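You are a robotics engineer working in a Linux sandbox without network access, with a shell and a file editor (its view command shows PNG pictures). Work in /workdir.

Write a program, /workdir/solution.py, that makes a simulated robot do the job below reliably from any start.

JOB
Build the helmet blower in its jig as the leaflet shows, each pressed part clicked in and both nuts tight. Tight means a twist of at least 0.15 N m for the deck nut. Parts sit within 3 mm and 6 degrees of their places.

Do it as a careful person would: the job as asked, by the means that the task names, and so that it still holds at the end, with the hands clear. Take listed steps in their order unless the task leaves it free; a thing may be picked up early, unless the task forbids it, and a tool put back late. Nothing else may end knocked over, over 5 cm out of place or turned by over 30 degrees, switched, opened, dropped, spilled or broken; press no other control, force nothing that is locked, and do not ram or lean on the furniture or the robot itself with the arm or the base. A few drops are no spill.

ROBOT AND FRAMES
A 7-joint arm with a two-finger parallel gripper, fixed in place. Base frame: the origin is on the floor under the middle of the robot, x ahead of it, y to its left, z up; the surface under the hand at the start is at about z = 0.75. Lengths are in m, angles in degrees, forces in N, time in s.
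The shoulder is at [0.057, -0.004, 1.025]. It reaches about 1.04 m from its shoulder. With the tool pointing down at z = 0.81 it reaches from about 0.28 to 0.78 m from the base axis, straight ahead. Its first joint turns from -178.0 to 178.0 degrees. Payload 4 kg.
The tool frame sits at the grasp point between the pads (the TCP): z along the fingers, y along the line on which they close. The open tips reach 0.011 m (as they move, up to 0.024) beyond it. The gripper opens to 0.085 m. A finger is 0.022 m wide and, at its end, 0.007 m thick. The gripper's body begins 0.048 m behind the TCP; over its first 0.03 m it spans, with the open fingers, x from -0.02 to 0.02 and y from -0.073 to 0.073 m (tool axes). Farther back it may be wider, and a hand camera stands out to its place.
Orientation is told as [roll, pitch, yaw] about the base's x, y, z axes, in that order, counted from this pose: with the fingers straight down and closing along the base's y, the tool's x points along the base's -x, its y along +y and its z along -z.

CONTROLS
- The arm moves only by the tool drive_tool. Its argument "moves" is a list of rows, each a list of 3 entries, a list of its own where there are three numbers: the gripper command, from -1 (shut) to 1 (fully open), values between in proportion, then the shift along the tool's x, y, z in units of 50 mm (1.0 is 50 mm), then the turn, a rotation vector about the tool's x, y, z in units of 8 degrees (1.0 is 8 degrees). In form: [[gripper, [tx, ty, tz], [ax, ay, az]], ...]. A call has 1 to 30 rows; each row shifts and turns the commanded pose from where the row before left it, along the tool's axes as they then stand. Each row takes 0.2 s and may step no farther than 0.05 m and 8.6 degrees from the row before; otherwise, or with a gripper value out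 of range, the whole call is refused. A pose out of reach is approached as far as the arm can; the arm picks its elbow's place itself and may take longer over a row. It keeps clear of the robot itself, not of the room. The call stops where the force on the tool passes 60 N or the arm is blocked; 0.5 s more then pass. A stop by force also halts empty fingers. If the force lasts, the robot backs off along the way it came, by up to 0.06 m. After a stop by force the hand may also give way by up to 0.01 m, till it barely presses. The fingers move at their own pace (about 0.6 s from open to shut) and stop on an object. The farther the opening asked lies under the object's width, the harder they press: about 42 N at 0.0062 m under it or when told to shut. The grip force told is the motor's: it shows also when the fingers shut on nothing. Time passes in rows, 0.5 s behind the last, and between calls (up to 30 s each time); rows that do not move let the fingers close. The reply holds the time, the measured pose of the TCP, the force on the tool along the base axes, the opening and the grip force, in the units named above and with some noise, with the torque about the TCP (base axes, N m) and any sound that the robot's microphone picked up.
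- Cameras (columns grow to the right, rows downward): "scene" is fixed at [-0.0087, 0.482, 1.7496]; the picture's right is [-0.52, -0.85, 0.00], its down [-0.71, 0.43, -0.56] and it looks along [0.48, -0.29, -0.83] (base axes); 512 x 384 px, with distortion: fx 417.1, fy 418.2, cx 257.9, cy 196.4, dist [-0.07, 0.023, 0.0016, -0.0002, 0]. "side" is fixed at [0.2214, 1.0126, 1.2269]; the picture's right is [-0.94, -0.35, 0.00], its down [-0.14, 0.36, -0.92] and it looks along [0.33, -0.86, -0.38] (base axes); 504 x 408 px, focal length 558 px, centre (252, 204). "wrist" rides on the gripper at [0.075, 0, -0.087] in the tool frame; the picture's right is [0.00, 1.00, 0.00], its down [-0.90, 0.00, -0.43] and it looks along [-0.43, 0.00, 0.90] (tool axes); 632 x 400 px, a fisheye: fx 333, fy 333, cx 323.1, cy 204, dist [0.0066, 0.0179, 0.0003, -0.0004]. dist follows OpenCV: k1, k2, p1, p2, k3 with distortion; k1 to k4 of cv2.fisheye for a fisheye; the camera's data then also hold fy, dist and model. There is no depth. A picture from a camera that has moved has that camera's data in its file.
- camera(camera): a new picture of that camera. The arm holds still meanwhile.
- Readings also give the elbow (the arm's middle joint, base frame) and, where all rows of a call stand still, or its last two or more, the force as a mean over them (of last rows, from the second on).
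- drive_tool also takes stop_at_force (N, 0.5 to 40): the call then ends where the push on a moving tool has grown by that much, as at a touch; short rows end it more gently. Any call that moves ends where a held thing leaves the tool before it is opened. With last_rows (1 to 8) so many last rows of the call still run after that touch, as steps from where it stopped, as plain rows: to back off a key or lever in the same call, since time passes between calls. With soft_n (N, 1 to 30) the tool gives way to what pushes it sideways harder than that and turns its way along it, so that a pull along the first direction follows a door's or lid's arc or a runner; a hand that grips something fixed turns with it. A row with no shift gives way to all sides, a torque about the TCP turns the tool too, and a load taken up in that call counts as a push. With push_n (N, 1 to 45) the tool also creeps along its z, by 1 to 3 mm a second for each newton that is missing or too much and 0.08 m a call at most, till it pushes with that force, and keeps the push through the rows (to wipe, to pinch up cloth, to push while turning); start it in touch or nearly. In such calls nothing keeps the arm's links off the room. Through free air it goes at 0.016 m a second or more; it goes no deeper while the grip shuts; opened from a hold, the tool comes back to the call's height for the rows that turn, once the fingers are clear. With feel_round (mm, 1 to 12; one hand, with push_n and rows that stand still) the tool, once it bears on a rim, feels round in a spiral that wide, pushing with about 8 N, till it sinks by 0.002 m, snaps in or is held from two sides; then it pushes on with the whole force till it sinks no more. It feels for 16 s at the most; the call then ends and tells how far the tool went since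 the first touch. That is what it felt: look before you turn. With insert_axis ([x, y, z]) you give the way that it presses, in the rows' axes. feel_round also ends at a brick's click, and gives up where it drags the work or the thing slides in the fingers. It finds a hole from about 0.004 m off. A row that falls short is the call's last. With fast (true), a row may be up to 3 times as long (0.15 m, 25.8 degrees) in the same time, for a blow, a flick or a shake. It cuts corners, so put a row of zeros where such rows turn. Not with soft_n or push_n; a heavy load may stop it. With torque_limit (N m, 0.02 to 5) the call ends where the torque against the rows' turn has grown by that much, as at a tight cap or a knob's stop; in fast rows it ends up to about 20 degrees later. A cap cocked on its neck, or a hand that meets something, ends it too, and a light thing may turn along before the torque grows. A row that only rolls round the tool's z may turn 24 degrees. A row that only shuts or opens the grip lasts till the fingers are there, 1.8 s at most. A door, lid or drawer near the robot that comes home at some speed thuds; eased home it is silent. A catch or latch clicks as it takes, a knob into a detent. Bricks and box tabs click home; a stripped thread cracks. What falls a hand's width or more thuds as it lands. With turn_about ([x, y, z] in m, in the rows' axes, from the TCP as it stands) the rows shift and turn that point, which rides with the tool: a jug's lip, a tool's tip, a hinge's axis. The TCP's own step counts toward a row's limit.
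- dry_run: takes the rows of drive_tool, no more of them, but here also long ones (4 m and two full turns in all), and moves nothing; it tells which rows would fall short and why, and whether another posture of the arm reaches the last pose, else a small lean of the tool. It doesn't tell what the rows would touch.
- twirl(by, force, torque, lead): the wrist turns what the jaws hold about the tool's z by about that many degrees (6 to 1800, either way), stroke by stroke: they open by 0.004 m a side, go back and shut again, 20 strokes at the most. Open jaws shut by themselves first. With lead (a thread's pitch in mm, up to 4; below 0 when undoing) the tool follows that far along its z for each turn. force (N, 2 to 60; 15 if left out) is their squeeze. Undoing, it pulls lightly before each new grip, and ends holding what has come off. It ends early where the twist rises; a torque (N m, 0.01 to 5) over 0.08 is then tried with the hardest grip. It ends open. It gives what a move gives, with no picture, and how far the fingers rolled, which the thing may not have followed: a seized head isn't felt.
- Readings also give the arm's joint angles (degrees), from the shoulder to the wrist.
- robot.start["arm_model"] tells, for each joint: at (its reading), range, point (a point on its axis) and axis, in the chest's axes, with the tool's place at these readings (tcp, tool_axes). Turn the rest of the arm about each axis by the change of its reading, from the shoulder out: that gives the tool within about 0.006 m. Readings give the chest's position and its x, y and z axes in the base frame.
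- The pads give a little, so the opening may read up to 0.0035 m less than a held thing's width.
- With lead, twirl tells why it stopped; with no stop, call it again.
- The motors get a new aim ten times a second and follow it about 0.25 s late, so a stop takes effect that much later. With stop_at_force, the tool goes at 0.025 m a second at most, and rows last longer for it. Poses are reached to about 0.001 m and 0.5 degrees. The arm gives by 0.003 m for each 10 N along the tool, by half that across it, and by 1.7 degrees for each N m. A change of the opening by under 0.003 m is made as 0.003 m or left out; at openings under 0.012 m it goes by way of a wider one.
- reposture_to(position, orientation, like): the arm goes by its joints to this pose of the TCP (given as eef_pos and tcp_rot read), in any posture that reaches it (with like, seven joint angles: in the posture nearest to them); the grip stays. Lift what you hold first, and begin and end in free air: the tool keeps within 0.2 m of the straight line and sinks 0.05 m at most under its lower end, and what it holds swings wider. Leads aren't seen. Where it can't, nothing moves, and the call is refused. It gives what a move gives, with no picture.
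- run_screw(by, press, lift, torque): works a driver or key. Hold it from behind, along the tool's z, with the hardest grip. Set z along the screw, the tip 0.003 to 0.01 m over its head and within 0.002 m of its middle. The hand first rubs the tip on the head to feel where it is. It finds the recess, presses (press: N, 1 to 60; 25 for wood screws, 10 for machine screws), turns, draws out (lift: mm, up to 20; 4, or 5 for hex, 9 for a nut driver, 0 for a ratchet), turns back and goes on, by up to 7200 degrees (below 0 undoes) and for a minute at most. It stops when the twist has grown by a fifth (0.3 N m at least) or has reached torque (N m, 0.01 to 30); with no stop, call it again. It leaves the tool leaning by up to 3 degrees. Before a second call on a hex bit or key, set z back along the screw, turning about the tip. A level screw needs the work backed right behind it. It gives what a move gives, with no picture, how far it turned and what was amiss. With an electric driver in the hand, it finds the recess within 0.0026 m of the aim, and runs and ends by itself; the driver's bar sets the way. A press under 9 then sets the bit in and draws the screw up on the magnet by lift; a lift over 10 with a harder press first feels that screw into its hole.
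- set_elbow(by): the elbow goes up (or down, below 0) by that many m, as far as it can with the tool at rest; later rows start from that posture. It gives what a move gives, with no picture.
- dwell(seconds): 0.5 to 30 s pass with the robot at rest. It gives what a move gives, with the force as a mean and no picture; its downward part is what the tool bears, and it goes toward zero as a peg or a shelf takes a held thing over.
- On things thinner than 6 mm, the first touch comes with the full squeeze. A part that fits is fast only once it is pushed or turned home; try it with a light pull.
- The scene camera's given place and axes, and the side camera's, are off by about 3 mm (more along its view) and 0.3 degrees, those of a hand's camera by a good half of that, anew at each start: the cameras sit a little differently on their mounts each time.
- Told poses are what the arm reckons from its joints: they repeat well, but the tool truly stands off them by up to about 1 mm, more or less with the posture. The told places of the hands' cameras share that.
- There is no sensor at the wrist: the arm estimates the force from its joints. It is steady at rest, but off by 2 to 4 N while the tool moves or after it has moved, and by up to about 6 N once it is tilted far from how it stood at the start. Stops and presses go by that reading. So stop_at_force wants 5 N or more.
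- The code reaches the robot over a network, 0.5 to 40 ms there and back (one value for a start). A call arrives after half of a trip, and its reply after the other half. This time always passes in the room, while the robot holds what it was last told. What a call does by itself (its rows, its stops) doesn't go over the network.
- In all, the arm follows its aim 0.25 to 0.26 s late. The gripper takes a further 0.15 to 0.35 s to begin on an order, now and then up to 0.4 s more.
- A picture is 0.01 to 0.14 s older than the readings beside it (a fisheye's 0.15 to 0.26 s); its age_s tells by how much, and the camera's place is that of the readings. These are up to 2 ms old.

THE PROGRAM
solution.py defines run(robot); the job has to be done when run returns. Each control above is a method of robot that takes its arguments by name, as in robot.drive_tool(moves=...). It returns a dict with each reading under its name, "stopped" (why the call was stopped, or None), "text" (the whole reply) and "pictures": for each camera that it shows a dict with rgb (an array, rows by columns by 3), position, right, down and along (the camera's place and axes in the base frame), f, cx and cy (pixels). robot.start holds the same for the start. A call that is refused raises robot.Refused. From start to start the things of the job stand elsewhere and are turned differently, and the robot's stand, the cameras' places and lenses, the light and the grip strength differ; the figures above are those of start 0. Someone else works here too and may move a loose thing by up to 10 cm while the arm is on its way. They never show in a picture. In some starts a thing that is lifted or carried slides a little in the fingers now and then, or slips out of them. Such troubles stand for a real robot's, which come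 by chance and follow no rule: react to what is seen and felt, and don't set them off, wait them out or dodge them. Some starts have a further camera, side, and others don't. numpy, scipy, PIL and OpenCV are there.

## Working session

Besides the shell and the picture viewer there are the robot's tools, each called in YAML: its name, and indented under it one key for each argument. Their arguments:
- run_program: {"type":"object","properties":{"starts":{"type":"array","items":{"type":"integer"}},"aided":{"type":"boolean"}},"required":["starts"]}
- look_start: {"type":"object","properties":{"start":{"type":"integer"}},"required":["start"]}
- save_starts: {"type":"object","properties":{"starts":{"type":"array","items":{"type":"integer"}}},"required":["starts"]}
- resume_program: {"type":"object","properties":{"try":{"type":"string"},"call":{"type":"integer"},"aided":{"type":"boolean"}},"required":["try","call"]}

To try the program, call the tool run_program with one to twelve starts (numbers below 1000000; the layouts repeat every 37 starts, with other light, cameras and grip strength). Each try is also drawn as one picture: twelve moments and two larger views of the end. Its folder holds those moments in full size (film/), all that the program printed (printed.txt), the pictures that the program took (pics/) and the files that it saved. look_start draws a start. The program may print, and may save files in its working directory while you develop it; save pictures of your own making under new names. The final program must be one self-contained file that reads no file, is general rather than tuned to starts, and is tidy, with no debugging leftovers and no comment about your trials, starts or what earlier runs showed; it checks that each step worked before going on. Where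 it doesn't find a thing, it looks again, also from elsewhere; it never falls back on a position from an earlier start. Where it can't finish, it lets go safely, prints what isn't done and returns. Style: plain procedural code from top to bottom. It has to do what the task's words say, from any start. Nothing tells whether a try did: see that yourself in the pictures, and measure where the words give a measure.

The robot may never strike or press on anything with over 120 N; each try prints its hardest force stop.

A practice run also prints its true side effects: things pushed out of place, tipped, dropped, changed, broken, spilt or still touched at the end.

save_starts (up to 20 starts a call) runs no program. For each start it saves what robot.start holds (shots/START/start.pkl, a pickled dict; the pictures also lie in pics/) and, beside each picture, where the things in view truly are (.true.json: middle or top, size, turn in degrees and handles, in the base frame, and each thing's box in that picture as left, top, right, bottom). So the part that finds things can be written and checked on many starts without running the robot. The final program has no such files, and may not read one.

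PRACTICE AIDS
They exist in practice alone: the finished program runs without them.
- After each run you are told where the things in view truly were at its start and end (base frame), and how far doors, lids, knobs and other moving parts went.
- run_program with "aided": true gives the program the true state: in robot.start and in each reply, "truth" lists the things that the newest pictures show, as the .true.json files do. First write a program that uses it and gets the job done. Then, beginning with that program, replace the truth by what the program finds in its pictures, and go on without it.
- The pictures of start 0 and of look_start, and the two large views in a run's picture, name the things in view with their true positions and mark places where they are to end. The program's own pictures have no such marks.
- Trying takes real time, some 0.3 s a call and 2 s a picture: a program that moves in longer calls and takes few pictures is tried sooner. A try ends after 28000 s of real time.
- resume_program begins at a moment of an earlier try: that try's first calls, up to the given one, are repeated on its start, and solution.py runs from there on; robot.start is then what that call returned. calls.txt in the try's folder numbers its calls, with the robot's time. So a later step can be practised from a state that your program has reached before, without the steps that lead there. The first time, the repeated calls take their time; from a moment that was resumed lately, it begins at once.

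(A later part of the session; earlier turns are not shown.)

```bash
cd /workdir; cat src/70_handle.py src/75_fit.py
```

```text
# ---------------------------------------------------------------- looking closely

def close_views(target, reach, skip, number=2):
    """Pictures of a spot from near by, from sides as different as the arm allows."""
    outward = np.cross(-UP, np.r_[unit(target[:2] - S.shoulder[:2]), 0])
    bodies, blockers = surroundings(), blockers_near(target, skip)
    around = target + reach * np.array([(0.7, 0, 0), (-0.7, 0, 0), (0, 0.7, 0), (0, -0.7, 0), (0, 0, 0)])
    points, options = hand_points(round(S.opening / MM))[::2], []
    for wrist, lean in itertools.product(range(-120, 121, 30), (0, 14, 28, 42)):
        for far in max(0.16, 0.12 + 0.9 * reach) + np.arange(0, 0.17, 0.02):
            goal = camera_pose(target, far, tool_at(target, wrist, np.radians(lean) * outward))
            if np.isfinite(strain(goal)) and gap(apply(goal, points), bodies, 0.018) >= 0.018:
                eye, hid = apply(goal, CAMERA_AT), np.zeros(len(around), bool)
                for T, prisms in blockers:
                    hid |= hidden(prisms, apply(inv(T), around), apply(inv(T), eye))
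                options.append((strain(goal) + 10 * far + 3 * hid.mean() + lean / 100, goal, unit(eye - target)))
                break
    views, taken = [], []
    while options and len(views) < number:
        costs = [cost + 0.2 * abs(lean_and_wrist(goal)[1] - lean_and_wrist(S.aim)[1]) / 90
                 + sum(max(0, 48 - angle_between(way, other)) for other in taken) / 12 for cost, goal, way in options]
        _, goal, way = options.pop(int(np.argmin(costs)))
        travel(goal)
        views.append(look())
        taken.append(way)
    return views


def shaft_hole_contrast(T, views):
    """How much darker than its surroundings the timer shaft's hole would be, if the deck stood at T."""
    ring = np.array([(np.cos(a), np.sin(a), 0) for a in np.arange(8) * np.pi / 4])
    points = apply(T, (np.r_[TIMER_AT, 44] + np.vstack([1.2 * ring, 6 * ring])) * MM)
    total = 0.0
    for view in views:
        if in_sight(view, points, [(T, SHAPES["deck"]["solids"])]).all():
            grey = sample(view["image"], project(view, apply(inv(view["T"]), points))[None])[0].mean(1)
            total += grey[8:].mean() - grey[:8].mean()
    return total


def measure(kind, guess, views, blockers):
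    """Fits a part near a guessed pose, resting on what is under it unless it clearly does not: (share, pose)."""
    model = SHAPES[kind]
    T, share = fit(model, guess, views, leeway(3, 5), blockers)
    skin, flat = apply(inv(S.jig) @ T, model["skin"]), level(kind, T)
    options = [(0.8 * share, raised(T, max(0.0, ground(skin).min() - skin[:, 2].min())))]
    for rest in ways_to_rest(model, flat):
        tipped = angle_between(rest[2, :3], flat[2, :3]) > 1
        prior = leeway((2, 2, 0.5), (2, 2, 3)) if tipped else leeway((2, 2, 0.01), (0.01, 0.01, 3))
        rest, share = fit(model, rest, views, prior, blockers, (3, 2, 1.5, 1.5))
        options.append((0.95 * share if tipped else share, rest))
    log("measure", *[f"{s:.2f}" + brief(T) for s, T in options])  #D
    return max(options, key=lambda item: item[0])


def check_neighbours(view, part):
    """Notes the other loose parts that the view should show and does not."""
    eye = view["T"][:3, 3]
    for other in loose_parts():
        model = SHAPES[other.kind]
        middle = apply(other.T, model["middle"])
        if other is not part and not other.faint and norm(middle - eye) < 0.33:
            blockers = blockers_near(middle, [other.name])
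            edges = apply(other.T, visible_edges(model, apply(inv(other.T), eye))[0])
            if in_sight(view, edges, blockers).mean() > 0.85:
                score = slide(model, other.T, [view], grid(2 * MM, 1 * MM), blockers).max()
                other.missed = other.missed or score < 0.38
                if score < 0.38: log("MISSED", other.name, round(score, 2), brief(other.T), against_truth(other, other.T))  #D


def second_opinion(part, views):
    """The pose, if any, that close views suggest for a fallen part when all attitudes are tried again."""
    known, part.T = part.T, None
    for view in views:
        view["new"] = new_edges(view)
    _, T = match_any_attitude(part.kind, apply(known, SHAPES[part.kind]["middle"]), views)
    part.T = known
    return [] if T is None else [T]


def inspect(part):
    """Measures where a loose part rests, and forgets its place if it is not there."""
    model = SHAPES[part.kind]
    middle = apply(part.T, model["middle"])
    set_opening(0.06)
    views = close_views(middle, model["reach"], [part.name], 4 if part.askew else 2)
    blockers = blockers_near(middle, [part.name])
    guesses = look_alikes(part.kind, best_match(model, [part.T], views, grid(8 * MM, 0.75 * MM), blockers)[0][1])
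    if part.askew:
        guesses += second_opinion(part, views)
    found = [measure(part.kind, T, views, blockers) for T in guesses]
    share, T = max(found, key=lambda item: shaft_hole_contrast(item[1], views) if part.kind == "deck" else item[0])
    log("inspect", part.name, round(share, 2), brief(T), "moved", small(inv(part.T) @ T), against_truth(part, T))  #D
    if share > 0.28 and colour_share(part.kind, T, views, blockers) > 0.3:
        part.faint = part.faint or (part.missed and norm(apply(T, model["middle"]) - middle) < 2 * MM)
        part.T, part.missed = T, False
    else:
        lose(part, middle)
    for view in views:
        check_neighbours(view, part)


def lose(part, spot):
    part.T, part.last_seen = None, spot
    part.parked = part.way_known = part.missed = part.askew = False


def locate(part):
    """Makes sure of a loose part's place, searching for it where need be."""
    for _ in range(4):
        searched = part.T is None
        if searched:
            search_for(part)
        inspect(part)
        if part.T is not None:
            return
        if searched:
            S.mistaken.append((part.kind, part.last_seen))
    raise Stuck("the " + part.name + " can not be found")


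def loose_parts():
    return [part for part in S.parts if not part.fixed and part.T is not None]


def missed_parts():
    return [part for part in loose_parts() if part.missed]


# ---------------------------------------------------------------- taking and putting down

def height_to_clear(part, tool):
    """How far the open hand has to rise from that pose for its tips to be over the part."""
    tips = apply(tool, hand_points(round(S.opening / MM)))[:, 2].min()
    return max(apply(part.T, SHAPES[part.kind]["skin"])[:, 2].max() - tips, 0.005) + 0.01


def way_out():
    """Waypoints that lift the held part, with a step aside if something is in the way of going straight up."""
    points, bodies = apply(S.aim, carried_points()), things()
    way = np.array([(0.5, 0.5, 0.004), (1, 1, 0.008), (1, 1, 0.016), (1, 1, 0.024), (1, 1, 0.032), (1, 1, 0.04)])

    def tightness(aside):
        return sum(1 * MM - gap(points + step, bodies, 1 * MM) for step in way * np.r_[aside, 1]) + 0.1 * norm(aside)

    if tightness(np.zeros(2)) < 1 * MM:
        return [within_reach(raised(S.aim, 0.02))]
    aside = min(grid(0.012, 0.003)[:, :2], key=tightness)
    log("way out", aside / MM, tightness(aside) / MM, tightness(np.zeros(2)) / MM)  #D
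    return [within_reach(shift(*aside, rise) @ S.aim) for rise in (0.008, 0.04)]


def pick_up(part, plan):
    model, part.T = SHAPES[part.kind], plan.T
    S.opening = min(plan.width + 2 * plan.margin, WIDEST)
    hover = height_to_clear(part, part.T @ plan.G)
    travel(within_reach(raised(part.T @ plan.G, hover)), settle=3)
    view = look()
    T, share = fit(model, part.T, [view], leeway((2, 2, 0.05), (0.01, 0.01, 2)), blockers_near(part.T[:3, 3], [part.name]))
    moved = apply(T, model["middle"]) - apply(part.T, model["middle"])
    log("hover", round(share, 2), small(inv(part.T) @ T), against_truth(part, T))  #D
    if share < 0.22 or norm(moved) > 3 * MM:
        raise Trouble("the " + part.name + " is no longer where it was")
    check_neighbours(view, part)
    if missed_parts():
        raise Trouble("the " + missed_parts()[0].name + " is not seen where it was")
    part.T = shift(*moved) @ part.T if is_round(part.kind) else T
    grasp = part.T @ plan.G
    if not move(raised(grasp, hover - 0.005)) or feel_toward(grasp, 8, 0.005):
        raise Trouble("the fingers met something on the way down to the " + part.name)
    set_opening(plan.width - 0.009)
    log("grip", round(S.width / MM, 2), "of", plan.width / MM, S.reply["grip_force"], small(inv(grasp) @ S.tool))  #D
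    if not -0.0045 < S.width - plan.width < 0.0015:
        set_opening(plan.width + 2 * plan.margin)
        raise Trouble("the fingers did not close on the " + part.name + " as they should")
    along_pads = untwist(inv(S.tool) @ grasp) * [1, 0, 1, 0, 1, 0]
    S.held, S.hold, S.plan, S.grip_width = part, twist(along_pads) @ inv(plan.G), plan, S.width
    if not move(*way_out(), step=0.008):
        raise Trouble("the " + part.name + " did not come up")


def still_held():
    return S.width > S.grip_width - 0.004


def check_hold():
    if not still_held():
        raise Trouble("the " + S.held.name + " slipped out of the fingers")


def tool_for(target):
    return target @ inv(S.hold)


def rise_over(part):
    move(within_reach(raised(S.aim, height_to_clear(part, S.tool) + 0.015)), step=0.012)


def let_go():
    part = S.held
    part.T, part.askew, S.held = S.tool @ S.hold, False, None
    set_opening(S.plan.width + 2 * S.plan.end_margin)
    rise_over(part)


def put_down():
    part, goal = S.held, tool_for(S.plan.P)
    travel(raised(goal, 0.012))
    check_hold()
    feel_toward(raised(goal, -0.003), 6, 0.002)
    log("put", round(over(goal) / MM, 1), S.reply["ft_force"], bool(S.reply["stopped"]), against_truth(part, S.plan.P))  #D
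    let_go()
    part.T, part.parked = S.plan.P, True
    if S.plan.leads_to == "topple":
        lose(part, S.plan.P[:3, 3])


def free_the_hand():
    """After a trouble: notes what the hand has lost, rises, and sets down what it still holds."""
    drive([S.aim] * 3)
    part = S.held
    if part is not None and not still_held():
        lose(part, S.tool[:3, 3])
        S.held = None
    move(within_reach(raised(S.aim, 0.03 if S.held else 0.06)), step=0.012)
    if S.held is not None:
        plan, bodies = S.plan, surroundings()
        places = [(cost + tool_cost(P @ plan.G), P) for cost, P in parking_places(part, plan.P)]
        roomy = (P for cost, P in sorted(places, key=lambda item: item[0]) if np.isfinite(cost)
                 and np.isfinite(room_for_hand(P @ plan.G, plan.width, bodies, (P, SHAPES[part.kind]))[0]))
        plan.P = next(roomy, plan.T)
        put_down()


# ---------------------------------------------------------------- fitting parts

CLICKS_IN = ("motor", "fan", "timer", "cutout", "wheel", "duct", "guard", "prop")
ONE_WAY_UP = ("cutout", "duct")  # look the same both ways up, but click in only one
# The opening with which the fingertips bear on each kind's top, and that top's height (mm).
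TOPS = {"motor": (12, 28), "fan": (0, 21.5), "filter": (0, 47.7), "timer": (12, 39.8), "cutout": (0, 27.7), "deck": (43, 59),
        "nut": (0, 12), "wheel": (0, 13.7), "heater": (29, 30), "duct": (47, 90), "guard": (0, 34.5), "prop": (0, 85.2)}
NUT = 0.022


def line_up(part):
    """Brings the held part just over its seat, by a close look at what takes it. Returns the seated tool pose."""
    host, P = named(part.host), S.plan.P
    if feel_toward(raised(tool_for(P), part.depth + 0.006), 8, 0.005):
        move(raised(S.aim, 0.004))
    drive([S.aim] * 2)
    check_hold()
    blockers = blockers_near(P[:3, 3], [host.name]) + [(S.tool @ S.hold, SHAPES[part.kind]["solids"])]
    T, share = fit(SHAPES[host.kind], host.T, [look()], leeway((1, 1, 0.1), (0.01, 0.01, 0.2)), blockers, (3, 2, 1.5, 1.5))
    log("host", round(share, 2), small(inv(host.T) @ T))  #D
    if share < 0.2 and host.kind != "duct":
        raise Trouble("the " + host.name + " is not seen where it was")
    goal = tool_for(T @ inv(host.T) @ P if share > 0.25 else P)
    move(raised(goal, over(goal)), settle=1)
    return goal


def enter(part, attempt):
    """Lowers the held part into its seat and pushes it in as hard as the grip safely bears.
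    Returns how far over the seat it then is."""
    goal = line_up(part)
    log("lined", small(inv(raised(goal, over(goal))) @ S.tool), against_truth(part, S.tool @ S.hold))  #D
    feel_toward(raised(goal, 0.002 if part.kind == "nut" else -0.002), 6)
    log("entered", round(over(goal) / MM, 1), "of", part.depth / MM, small(inv(goal) @ S.tool), S.reply["ft_force"], S.clicked, against_truth(part, S.tool @ S.hold))  #D
    if over(goal) > part.depth - 0.0015:
        push_down(8)
        log("leaned", round(over(goal) / MM, 1), S.reply["ft_force"], S.clicked)  #D
    if over(goal) > part.depth - 0.0015:
        push_down(0)
        drive([S.aim] * 2, push_n=8, feel_round=2.5 + attempt, insert_axis=(-S.tool[2, :3]).tolist())
        log("felt", round(over(goal) / MM, 1), small(inv(goal) @ S.tool), S.reply["text"].split("\n")[-2:], S.clicked, against_truth(part, S.tool @ S.hold))  #D
    before = np.inf
    while part.kind != "nut" and not S.clicked and -0.002 < over(goal) < before - 0.001:
        before = over(goal)
        push_down(17 if part.kind in CLICKS_IN else 8)
        log("pressed", 0, round(over(goal) / MM, 1), small(inv(goal) @ S.tool), S.reply["ft_force"], S.clicked, against_truth(part, S.tool @ S.hold))  #D
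    push_down(0)
    check_hold()
    return over(goal)


def insert(part):
    """Puts the held part into its seat and lets go of it there. Returns how far over the seat it is."""
    travel(raised(tool_for(S.plan.P), part.approach))
    S.clicked = False
    for attempt in range(3):
        height = enter(part, attempt)
        if S.clicked or height < part.depth - 0.0017:
            part.seated = True
            let_go()
            part.T = raised(part.T, S.plan.P[2, 3] - part.T[2, 3])
            return height
        move(raised(S.aim, 0.008), step=0.004)
    raise Trouble("the " + part.name + " does not go in")


def poke(part, force):
    """Presses on a seated part's top with the fingertips. Returns how far the part then stands over its seat."""
    opening, top = np.array(TOPS[part.kind]) * MM
    set_opening(opening)
    spot, bodies = part.T[:3, 3] + (top + fingertip(opening)) * UP, surroundings([part.name])
    points, now = hand_points(round(opening / MM)), lean_and_wrist(S.aim)[1]
    tools = [tool_at(spot, wrist) for wrist in sorted(range(-130, 131, 10), key=lambda wrist: abs(wrist - now))]
    goal = max(tools, key=lambda T: gap(apply(T, points), bodies, 0.006))
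    travel(raised(goal, part.depth + 0.004))
    feel_toward(raised(goal, -GIVE * force - 0.008), force, 0.002)
    height = over(goal)
    log("poked", force, round(height / MM, 1), small(inv(goal) @ S.tool), S.reply["ft_force"], bool(S.reply["stopped"]), S.clicked, heard(), against_truth(part, part.T))  #D
    rise_over(part)
    return height


def press_home(part):
    """Presses a seated part till it clicks, if it is of that kind, and feels whether it sits as low as it should."""
    for force in (28, 40) if part.kind in CLICKS_IN else (10,):
        height = poke(part, force)
        if S.clicked:
            return
    if abs(height) > 0.003:
        part.seated, part.askew = False, True
        raise Trouble("the " + part.name + " does not sit right")
    if part.kind in ONE_WAY_UP and part.turnovers < 2:
        part.T, part.turnovers = turned_over(part.kind, part.T), part.turnovers + 1
        part.seated, part.parked, part.way_known = False, False, True
        raise Trouble("the " + part.name + " does not click in this way up")
    if part.kind in CLICKS_IN:
        print("The", part.name, "is down on its seat, but no click was heard.")


def grip_nut(part, wrist, squeeze):
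    """Takes a new grip on a nut on its stud, from that turn of the wrist."""
    set_opening(NUT + 0.006)
    roll(lean_and_wrist(S.aim)[1] - wrist)
    tips = max(0.0055, 0.009 - 0.0006 * part.strokes)
    if not move(tool_at(part.T[:3, 3] + (tips + fingertip(NUT)) * UP, wrist), step=0.008, settle=1):
        raise Trouble("the hand can not get round the " + part.name)
    set_opening(NUT - squeeze)
    log("shut", part.strokes, round(S.width / MM, 1), S.reply["grip_force"], S.reply["ft_force"], against_truth(part, part.T))  #D
    if abs(S.width - NUT) > 0.004:
        part.seated = part.strokes > 0
        set_opening(NUT + 0.006)
        raise Trouble("the " + part.name + " is not between the fingers")


def withstands_twist():
    """Turns the gripped nut on a little. It is tight if its corners force the fingers apart instead of following them."""
    narrowest = S.width
    for _ in range(6):
        roll(12)
        narrowest = min(narrowest, S.width)
        log("twist", round(S.width / MM, 2), S.reply["grip_force"], S.reply["wrist_torque"][2], heard())  #D
        if S.width > narrowest + 0.0008:
            return True
    return False


def screw_down(part):
    """Runs a nut that rests on its stud down, stroke by stroke, till it is tight and lies on the deck."""
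    set_opening(NUT + 0.006)
    travel(tool_at(part.T[:3, 3] + (0.03 + fingertip(NUT)) * UP, 119))
    tight = False
    while not tight and part.strokes < 18:
        grip_nut(part, 119, 0.0035)
        drive([raised(S.aim, -0.001)])
        roll(238)
        part.strokes += 1
        if part.strokes >= 10:
            grip_nut(part, -40, 0.0055)
            tight = withstands_twist()
    set_opening(NUT + 0.006)
    rise_over(part)
    if not tight or abs(poke(part, 10)) > 0.003:
        raise Stuck("the " + part.name + " does not come tight on the deck")
```

```bash
cd /workdir; cat src/90_job.py src/48_fallen.py; cat dev/w_goon.py dev/w_log.py dev/build.py
```

```text
# ---------------------------------------------------------------- the job

def list_parts():
    """The leaflet's steps: each part, the part that takes it, its seat there and how deep it goes in (mm)."""
    steps = [("motor", "motor", "base", (0, 0, FLOOR), 8), ("fan", "fan", "base", (0, 0, 35), 11)]
    steps += [(side + " filter", "filter", "base", (*at, FLOOR), 12) for side, at in zip(("right", "left"), SLOTS)]
    steps += [("timer", "timer", "base", (*TIMER_AT, FLOOR), 8), ("cutout", "cutout", "base", (*CUTOUT_AT, FLOOR), 8),
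              ("deck", "deck", "base", (0, 0, RIM), 14)]
    steps += [(side + " nut", "nut", "deck", (*at, 44), 9) for side, at in zip(("right", "left"), STUDS)]
    steps += [("timer wheel", "wheel", "deck", (*TIMER_AT, 45), 10), ("heater ring", "heater", "deck", (0, 0, 44), 15),
              ("duct", "duct", "deck", (0, 0, 44), 15), ("guard", "guard", "duct", (0, 0, 82.3), 7.7)]
    steps += [("prop " + str(k + 1), "prop", "deck", (*at, 44), 9) for k, at in enumerate(CORNERS)]
    for name, kind, host, seat, depth in steps:
        part = new_part(name, kind)
        part.host, part.seat, part.depth = host, shift(*np.array(seat) * MM), depth * MM
        part.approach = {"deck": 65, "duct": 42}.get(kind, depth + 15) * MM


def find_jig():
    """Finds the jig roughly from the fixed camera and then with the wrist camera. Returns the views of the bench."""
    picture = S.robot.start["pictures"]["scene"]
    for aside in (0.4, -0.5, 0.0):
        _, S.jig = guess_jig(make_view(picture))
        unwind(apply(S.jig, (-0.25, 0, 0)))
        views = survey(WHOLE_BENCH)
        jig = find_base(views)
        if jig is not None:
            S.jig = jig
            return views
        unwind(np.array([0.1, aside, 0.0]))
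        picture = S.robot.camera(camera="scene")["pictures"]["scene"]
    raise Stuck("the jig can not be found")


def look_round():
    """Finds the jig and the parts."""
    views = find_jig()
    base = new_part("base", "base", S.jig, fixed=True)
    close = circle_round(0.012, 0.225)
    base.T = S.jig = calibrate_camera(close, S.jig)
    for view in views:
        view["T"] = view["told"] @ S.mount
    S.earlier = [bare(view) for view in views + close]
    del close
    find_parts(views)
    if any(part.T is None for part in S.parts):
        find_parts(views + survey(WHOLE_BENCH_AGAIN, (-60, -120, -90)))
    log("not found", [p.name for p in S.parts if p.T is None])  #D


def take_nearest(part):
    """Of the loose parts of one kind, lets the one nearest to the robot stand for this step."""
    alike = [other for other in loose_parts() if other.kind == part.kind]
    if alike:
        other = min(alike, key=lambda item: norm(item.T[:2, 3] - S.shoulder[:2]))
        for key in ("T", "parked", "last_seen", "missed", "faint", "askew"):
            vars(part)[key], vars(other)[key] = vars(other)[key], vars(part)[key]


def clear_a_neighbour(part):
    """Moves away one of the loose parts that stand nearest to this one."""
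    skin = apply(part.T, SHAPES[part.kind]["skin"])
    near = [(gap(skin, [(other.T, SHAPES[other.kind])], 0.08), other) for other in loose_parts() if other is not part]
    for far, other in sorted(near, key=lambda item: item[0]):
        if far < 0.08 and not other.parked:
            locate(other)
            plan = next_move(other, to_seat=False)
            log("plan neighbour", other.name, describe(plan))  #D
            if plan:
                pick_up(other, plan)
                put_down()
                return
    raise Stuck("the " + part.name + " can not be gripped where it is")


def transfer(part):
    """Takes a loose part to its seat, or a step toward that. Returns whether it is known to be home."""
    locate(part)
    for other in missed_parts():
        locate(other)
    plan = next_move(part)
    log("plan", part.name, describe(plan))  #D
    if plan is None:
        clear_a_neighbour(part)
        return False
    pick_up(part, plan)
    if plan.leads_to != "seat":
        put_down()
        return False
    height = insert(part)
    return S.clicked if part.kind in CLICKS_IN else part.kind != "nut" and abs(height) < 0.0015


def fit_part(part):
    take_nearest(part)
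    hand_is_free = True
    for _ in range(20):
        try:
            if not hand_is_free:
                free_the_hand()
                hand_is_free = True
            if not part.seated:
                part.fixed = transfer(part)
            if part.seated and not part.fixed:
                (screw_down if part.kind == "nut" else press_home)(part)
                part.fixed = True
        except Trouble as trouble:
            print("Trying again:", trouble)
            log("TROUBLE", trouble, S.reply["stopped"])  #D
            hand_is_free = False
        if part.fixed:
            part.T = S.plan.P
            return
    raise Stuck("the " + part.name + " could not be fitted")


def build():
    for part in S.parts:
        if not part.fixed:
            checkpoint(part)  #D
            fit_part(part)
            if part.kind == "deck":
                remember_the_deck()


def run(robot):
    begin(robot)
    list_parts()
    try:
        look_round()
        build()
    except (Stuck, Trouble) as reason:
        print("Stopped:", reason)
        log("STUCK", reason)  #D
        print("Not done:", ", ".join(part.name for part in S.parts if not part.fixed))
    move(within_reach(raised(S.aim, 0.1)))
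    log("FINISHED", [p.name for p in S.parts if not p.fixed])  #D


# ---------------------------------------------------------------- finding a fallen part in any attitude

def modelled_edges(view):
    """For each of eight directions, where the view should show edges of the things whose places are known."""
    maps, back = np.zeros((8,) + view["image"].shape[:2], np.uint8), inv(view["T"])
    for T, model in things() + [(S.jig @ T, model) for T, model in BENCH[:2]]:
        points, tangents = visible_edges(model, apply(inv(T), view["T"][:3, 3]))
        ends = project(view, apply(back @ T, points[:, None] + tangents[:, None] * [[-0.5], [0.5]] * model["step"]))
        bins = direction_bins(ends[:, 1] - ends[:, 0])
        for k in range(8):
            cv2.polylines(maps[k], np.round(ends[(bins - k + 1) % 8 < 3]).astype(np.int32), False, 255, 3)
    return maps


def seen_as_from(view, before):
    """An earlier picture from nearly the same place, drawn onto the view's pixels."""
    ahead = apply(view["T"], grid(0.2, 0.1) + (0, 0, 0.25))
    now, then = (project(each, apply(inv(each["T"]), ahead)) for each in (view, before))
    warp = np.linalg.lstsq(np.c_[then, np.ones(len(then))], now, rcond=None)[0].T
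    return cv2.warpAffine(softened(before["rgb"]), warp, view["image"].shape[1::-1], borderMode=cv2.BORDER_REPLICATE)


def new_edges(view, before=None):
    """The direction (0 to 7) of each edge that neither a known thing nor an earlier view accounts for; -1 elsewhere."""
    clear, direction = gradients(view)
    pixels = np.dstack(np.meshgrid(np.arange(clear.shape[1]), np.arange(clear.shape[0])))
    across = np.dstack([np.cos(direction), np.sin(direction)])
    crest = (clear > 0.4) & (clear >= np.maximum(sample(clear, pixels + across), sample(clear, pixels - across)))
    old = modelled_edges(view)
    if before is not None:
        image = seen_as_from(view, before)
        old = np.maximum(old, edge_maps({"image": image}))
        change = cv2.GaussianBlur(view["image"] - image, (0, 0), 1.5)
        change = norm(change - np.median(change, (0, 1)))
        crest &= cv2.dilate(change, np.ones((5, 5))) > 4 + 3 * np.median(change)
    bins = np.round(direction / (np.pi / 8)).astype(int) % 8
    crest &= np.take_along_axis(old, bins[None], 0)[0] < 110 * clear
    return np.where(crest & finger_mask(view), bins, -1).astype(np.int8)


def odd_spots(kind, views, number):
    """The spots over the bench at which the views show most new edges, and the kind's colour; best first."""
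    reach, hue = SHAPES[kind]["reach"], KINDS[kind].hue
    spots = np.mgrid[-0.62:0.62:0.006, -0.32:0.22:0.006, 0:0.135:0.009].reshape(3, -1).T
    spots = apply(S.jig, spots[(spots[:, 2] > ground(spots)) & (spots[:, 2] < 0.075 + 2 * ground(spots))])
    total, count = np.zeros(len(spots)), np.zeros(len(spots))
    for view in views:
        size = 0.45 * reach * view["f"] / 0.28
        busy = cv2.GaussianBlur((view["new"] >= 0).astype(np.float32), (0, 0), size)
        if hue is not None:
            busy = busy * np.sqrt(cv2.GaussianBlur(hue_map(view, hue), (0, 0), size))
        near = np.flatnonzero(unit(view["T"][:3, 3] - spots)[:, 2] > 0.6)
        u, v = np.clip(project(view, apply(inv(view["T"]), spots[near])), 0, np.array(busy.shape[::-1]) - 1).astype(int).T
        seen = finger_mask(view)[v, u]
        total[near] += seen * np.sqrt(busy[v, u])
        count[near] += seen
    score, bodies, out = total / (count + 1) * (count > 1), surroundings(), []
    while len(out) < number and score.max() > 0:
        spot = spots[score.argmax()]
        clear = gap(spot[None], bodies) > 0
        score[norm((spots - spot) * [1, 1, 0.6]) < (reach if clear else 0.004)] = 0
        out += [spot] * int(clear)
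    return out


def attitudes(kind):
    """Turns of a kind, about 18 degrees apart, that cover all its looks."""
    traits = KINDS[kind]
    for tilt in range(0, 37 if kind == "deck" else 91 if traits.flips else 181, 18):
        for side in np.linspace(0, 360, max(1, round(20 * np.sin(np.radians(tilt)))), endpoint=False):
            for spin in np.arange(0, traits.spin or 1, 18):
                yield turn("z", side) @ turn("y", tilt) @ turn("z", spin)


def lenient(view, spot, slack):
    """The view with only its new edges, as broad as things at that spot that miss them by the slack."""
    width = 1.5 + view["f"] * slack / norm(view["T"][:3, 3] - spot)
    others = (((view["new"] < 0) | ((view["new"] - k + 1) % 8 > 2)).astype(np.uint8) for k in range(8))
    maps = [(255 * np.exp(-(cv2.distanceTransform(gaps, cv2.DIST_L2, 3) / width) ** 2)).astype(np.uint8) for gaps in others]
    return {**view, "hand": [], "maps": np.array(maps)}


def match_any_attitude(kind, spot, views):
    """Searches from coarse to fine for the kind's pose near a spot: (how well it is borne out, pose)."""
    model, blockers = SHAPES[kind], blockers_near(spot)
    views, middle = views_of(spot, views, blockers), shift(*model["middle"])
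    guesses = [shift(*spot) @ R @ inv(middle) for R in attitudes(kind)]
    for apart, steps, keep in ((18, 4, 12), (9, 2, 6), (4.5, 2, 6)):
        cell = model["reach"] * np.radians(apart) / 2
        ranked = best_match(model, guesses, [lenient(view, spot, 0.7 * cell) for view in views],
                            grid(steps * cell, cell, steps * cell), most=36)
        best = []
        for _, T in ranked:
            if len(best) < keep and all(norm(T[:3, :3] - other[:3, :3]).max() > np.radians(1.2 * apart) for other in best):
                best.append(T)
        guesses = [T @ middle @ twist(np.r_[0, 0, 0, np.radians(apart / 2) * v]) @ inv(middle)
                   for T in best for v in grid(1, 1, 1 if KINDS[kind].spin else 0)]
    found, strict = [], [lenient(view, spot, 0.0) for view in views]
    for T in [alike for T in best for alike in look_alikes(kind, T)]:
        T, share = fit(model, T, views, leeway(4, 8), blockers, (4, 3, 2, 1.5))
        news = slide(model, T, strict, np.zeros((1, 3)), blockers)[0]
        depth = gap(apply(T, model["skin"]), surroundings())
        trace(kind, T, share, news, depth)  #D
        if -0.008 < depth < 0.006 and not mistaken(kind, T):
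            found.append(((share + news) / 2 * min(1.0, colour_share(kind, T, views, blockers) / 0.5), T))
    return max(found, key=lambda item: item[0], default=(0.0, None))


def find_fallen(part, views, enough):
    """Looks for a part that has newly come to rest, in any attitude and on or against anything."""
    best = (0.0, None)
    for spot in odd_spots(part.kind, views, 8):
        if best[0] < 0.5:
            best = max(best, match_any_attitude(part.kind, spot, views), key=lambda item: item[0])
    log("fallen", part.name, round(best[0], 2), best[1] is not None and (brief(best[1]), against_truth(part, best[1])))  #D
    if best[0] > enough:
        part.T, part.askew = best[1], True
# dev: go on after a stuck part
def build():
    for part in S.parts:
        if not part.fixed:
            checkpoint(part)
            try: fit_part(part)
            except Stuck as e:
                log('STUCK',e); builtins.print('STUCK',e)
                if part.name in ('deck',): raise
                free_the_hand()
            if part.kind=='deck': remember_the_deck()
builtins_print=print
def print(*a): log('PRINT',*a)
# dev wrapper: logs calls and prints to log.txt, keeps the pose and opening of each look
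import sys, time, pickle, traceback, builtins
np.set_printoptions(precision=2, suppress=True, linewidth=200)
_run=run
class Spy:
    def __init__(s,r): s.r=r; s.start=r.start; s.Refused=r.Refused; s.n=0; s.looks=[]; s.f=open('calls_full.txt','w'); s.truth=r.start.get('truth')
    def __getattr__(s,name):
        def call(**kw):
            r=getattr(s.r,name)(**kw); s.n+=1
            if 'truth' in r: s.truth=r['truth']
            k={a:(b if a!='moves' else len(b)) for a,b in kw.items()}
            known=('t','eef_pos','tcp_rot','ft_force','wrist_torque','gripper_width','grip_force','joint angles')
            extra=[l for l in r.get('text','').split('\n') if l.split(':')[0] not in known+('elbow','chest position','chest axes',"joints allow a turn about the tool's z of")]
            s.f.write(f"{s.n} {name} {k} "+' '.join(str(r[a]) for a in known if a in r)+' | '+' ; '.join(extra)[:500]+'\n'); s.f.flush()
            if name=='camera' and kw['camera']=='wrist':
                s.looks.append(dict(call=s.n,time=S.reply['t'],tool=S.tool,width=S.width,mount=S.mount,jig=S.jig,hold=S.hold,held=S.held and S.held.name,parts=[dict(vars(p)) for p in S.parts],truth=s.truth)); pickle.dump(s.looks,open('looks.pkl','wb'))
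            return r
        return call
def log(*a): builtins.print(f"[{S.robot.n} {S.reply['t']:.0f}s {time.time()-T0:.0f}r]",*a,file=LOG,flush=True)
def run(robot):
    global LOG,T0
    T0=time.time(); LOG=open('log.txt','w')
    try: _run(Spy(robot))
    except BaseException: traceback.print_exc(file=LOG); LOG.flush(); builtins.print(traceback.format_exc()[-400:])
import glob,sys
s=''.join(open(f).read() for f in sorted(glob.glob('/workdir/src/*.py')))
if sys.argv[1:]==['final']: s=''.join(l for l in s.splitlines(True) if not l.rstrip().endswith('#D'))
else:
    for f in sys.argv[1:]: s+='\n\n'+open('/workdir/dev/'+f).read()
open('/workdir/solution.py','w').write(s); compile(s,'solution.py','exec'); print(s.count('\n'),'lines')
```

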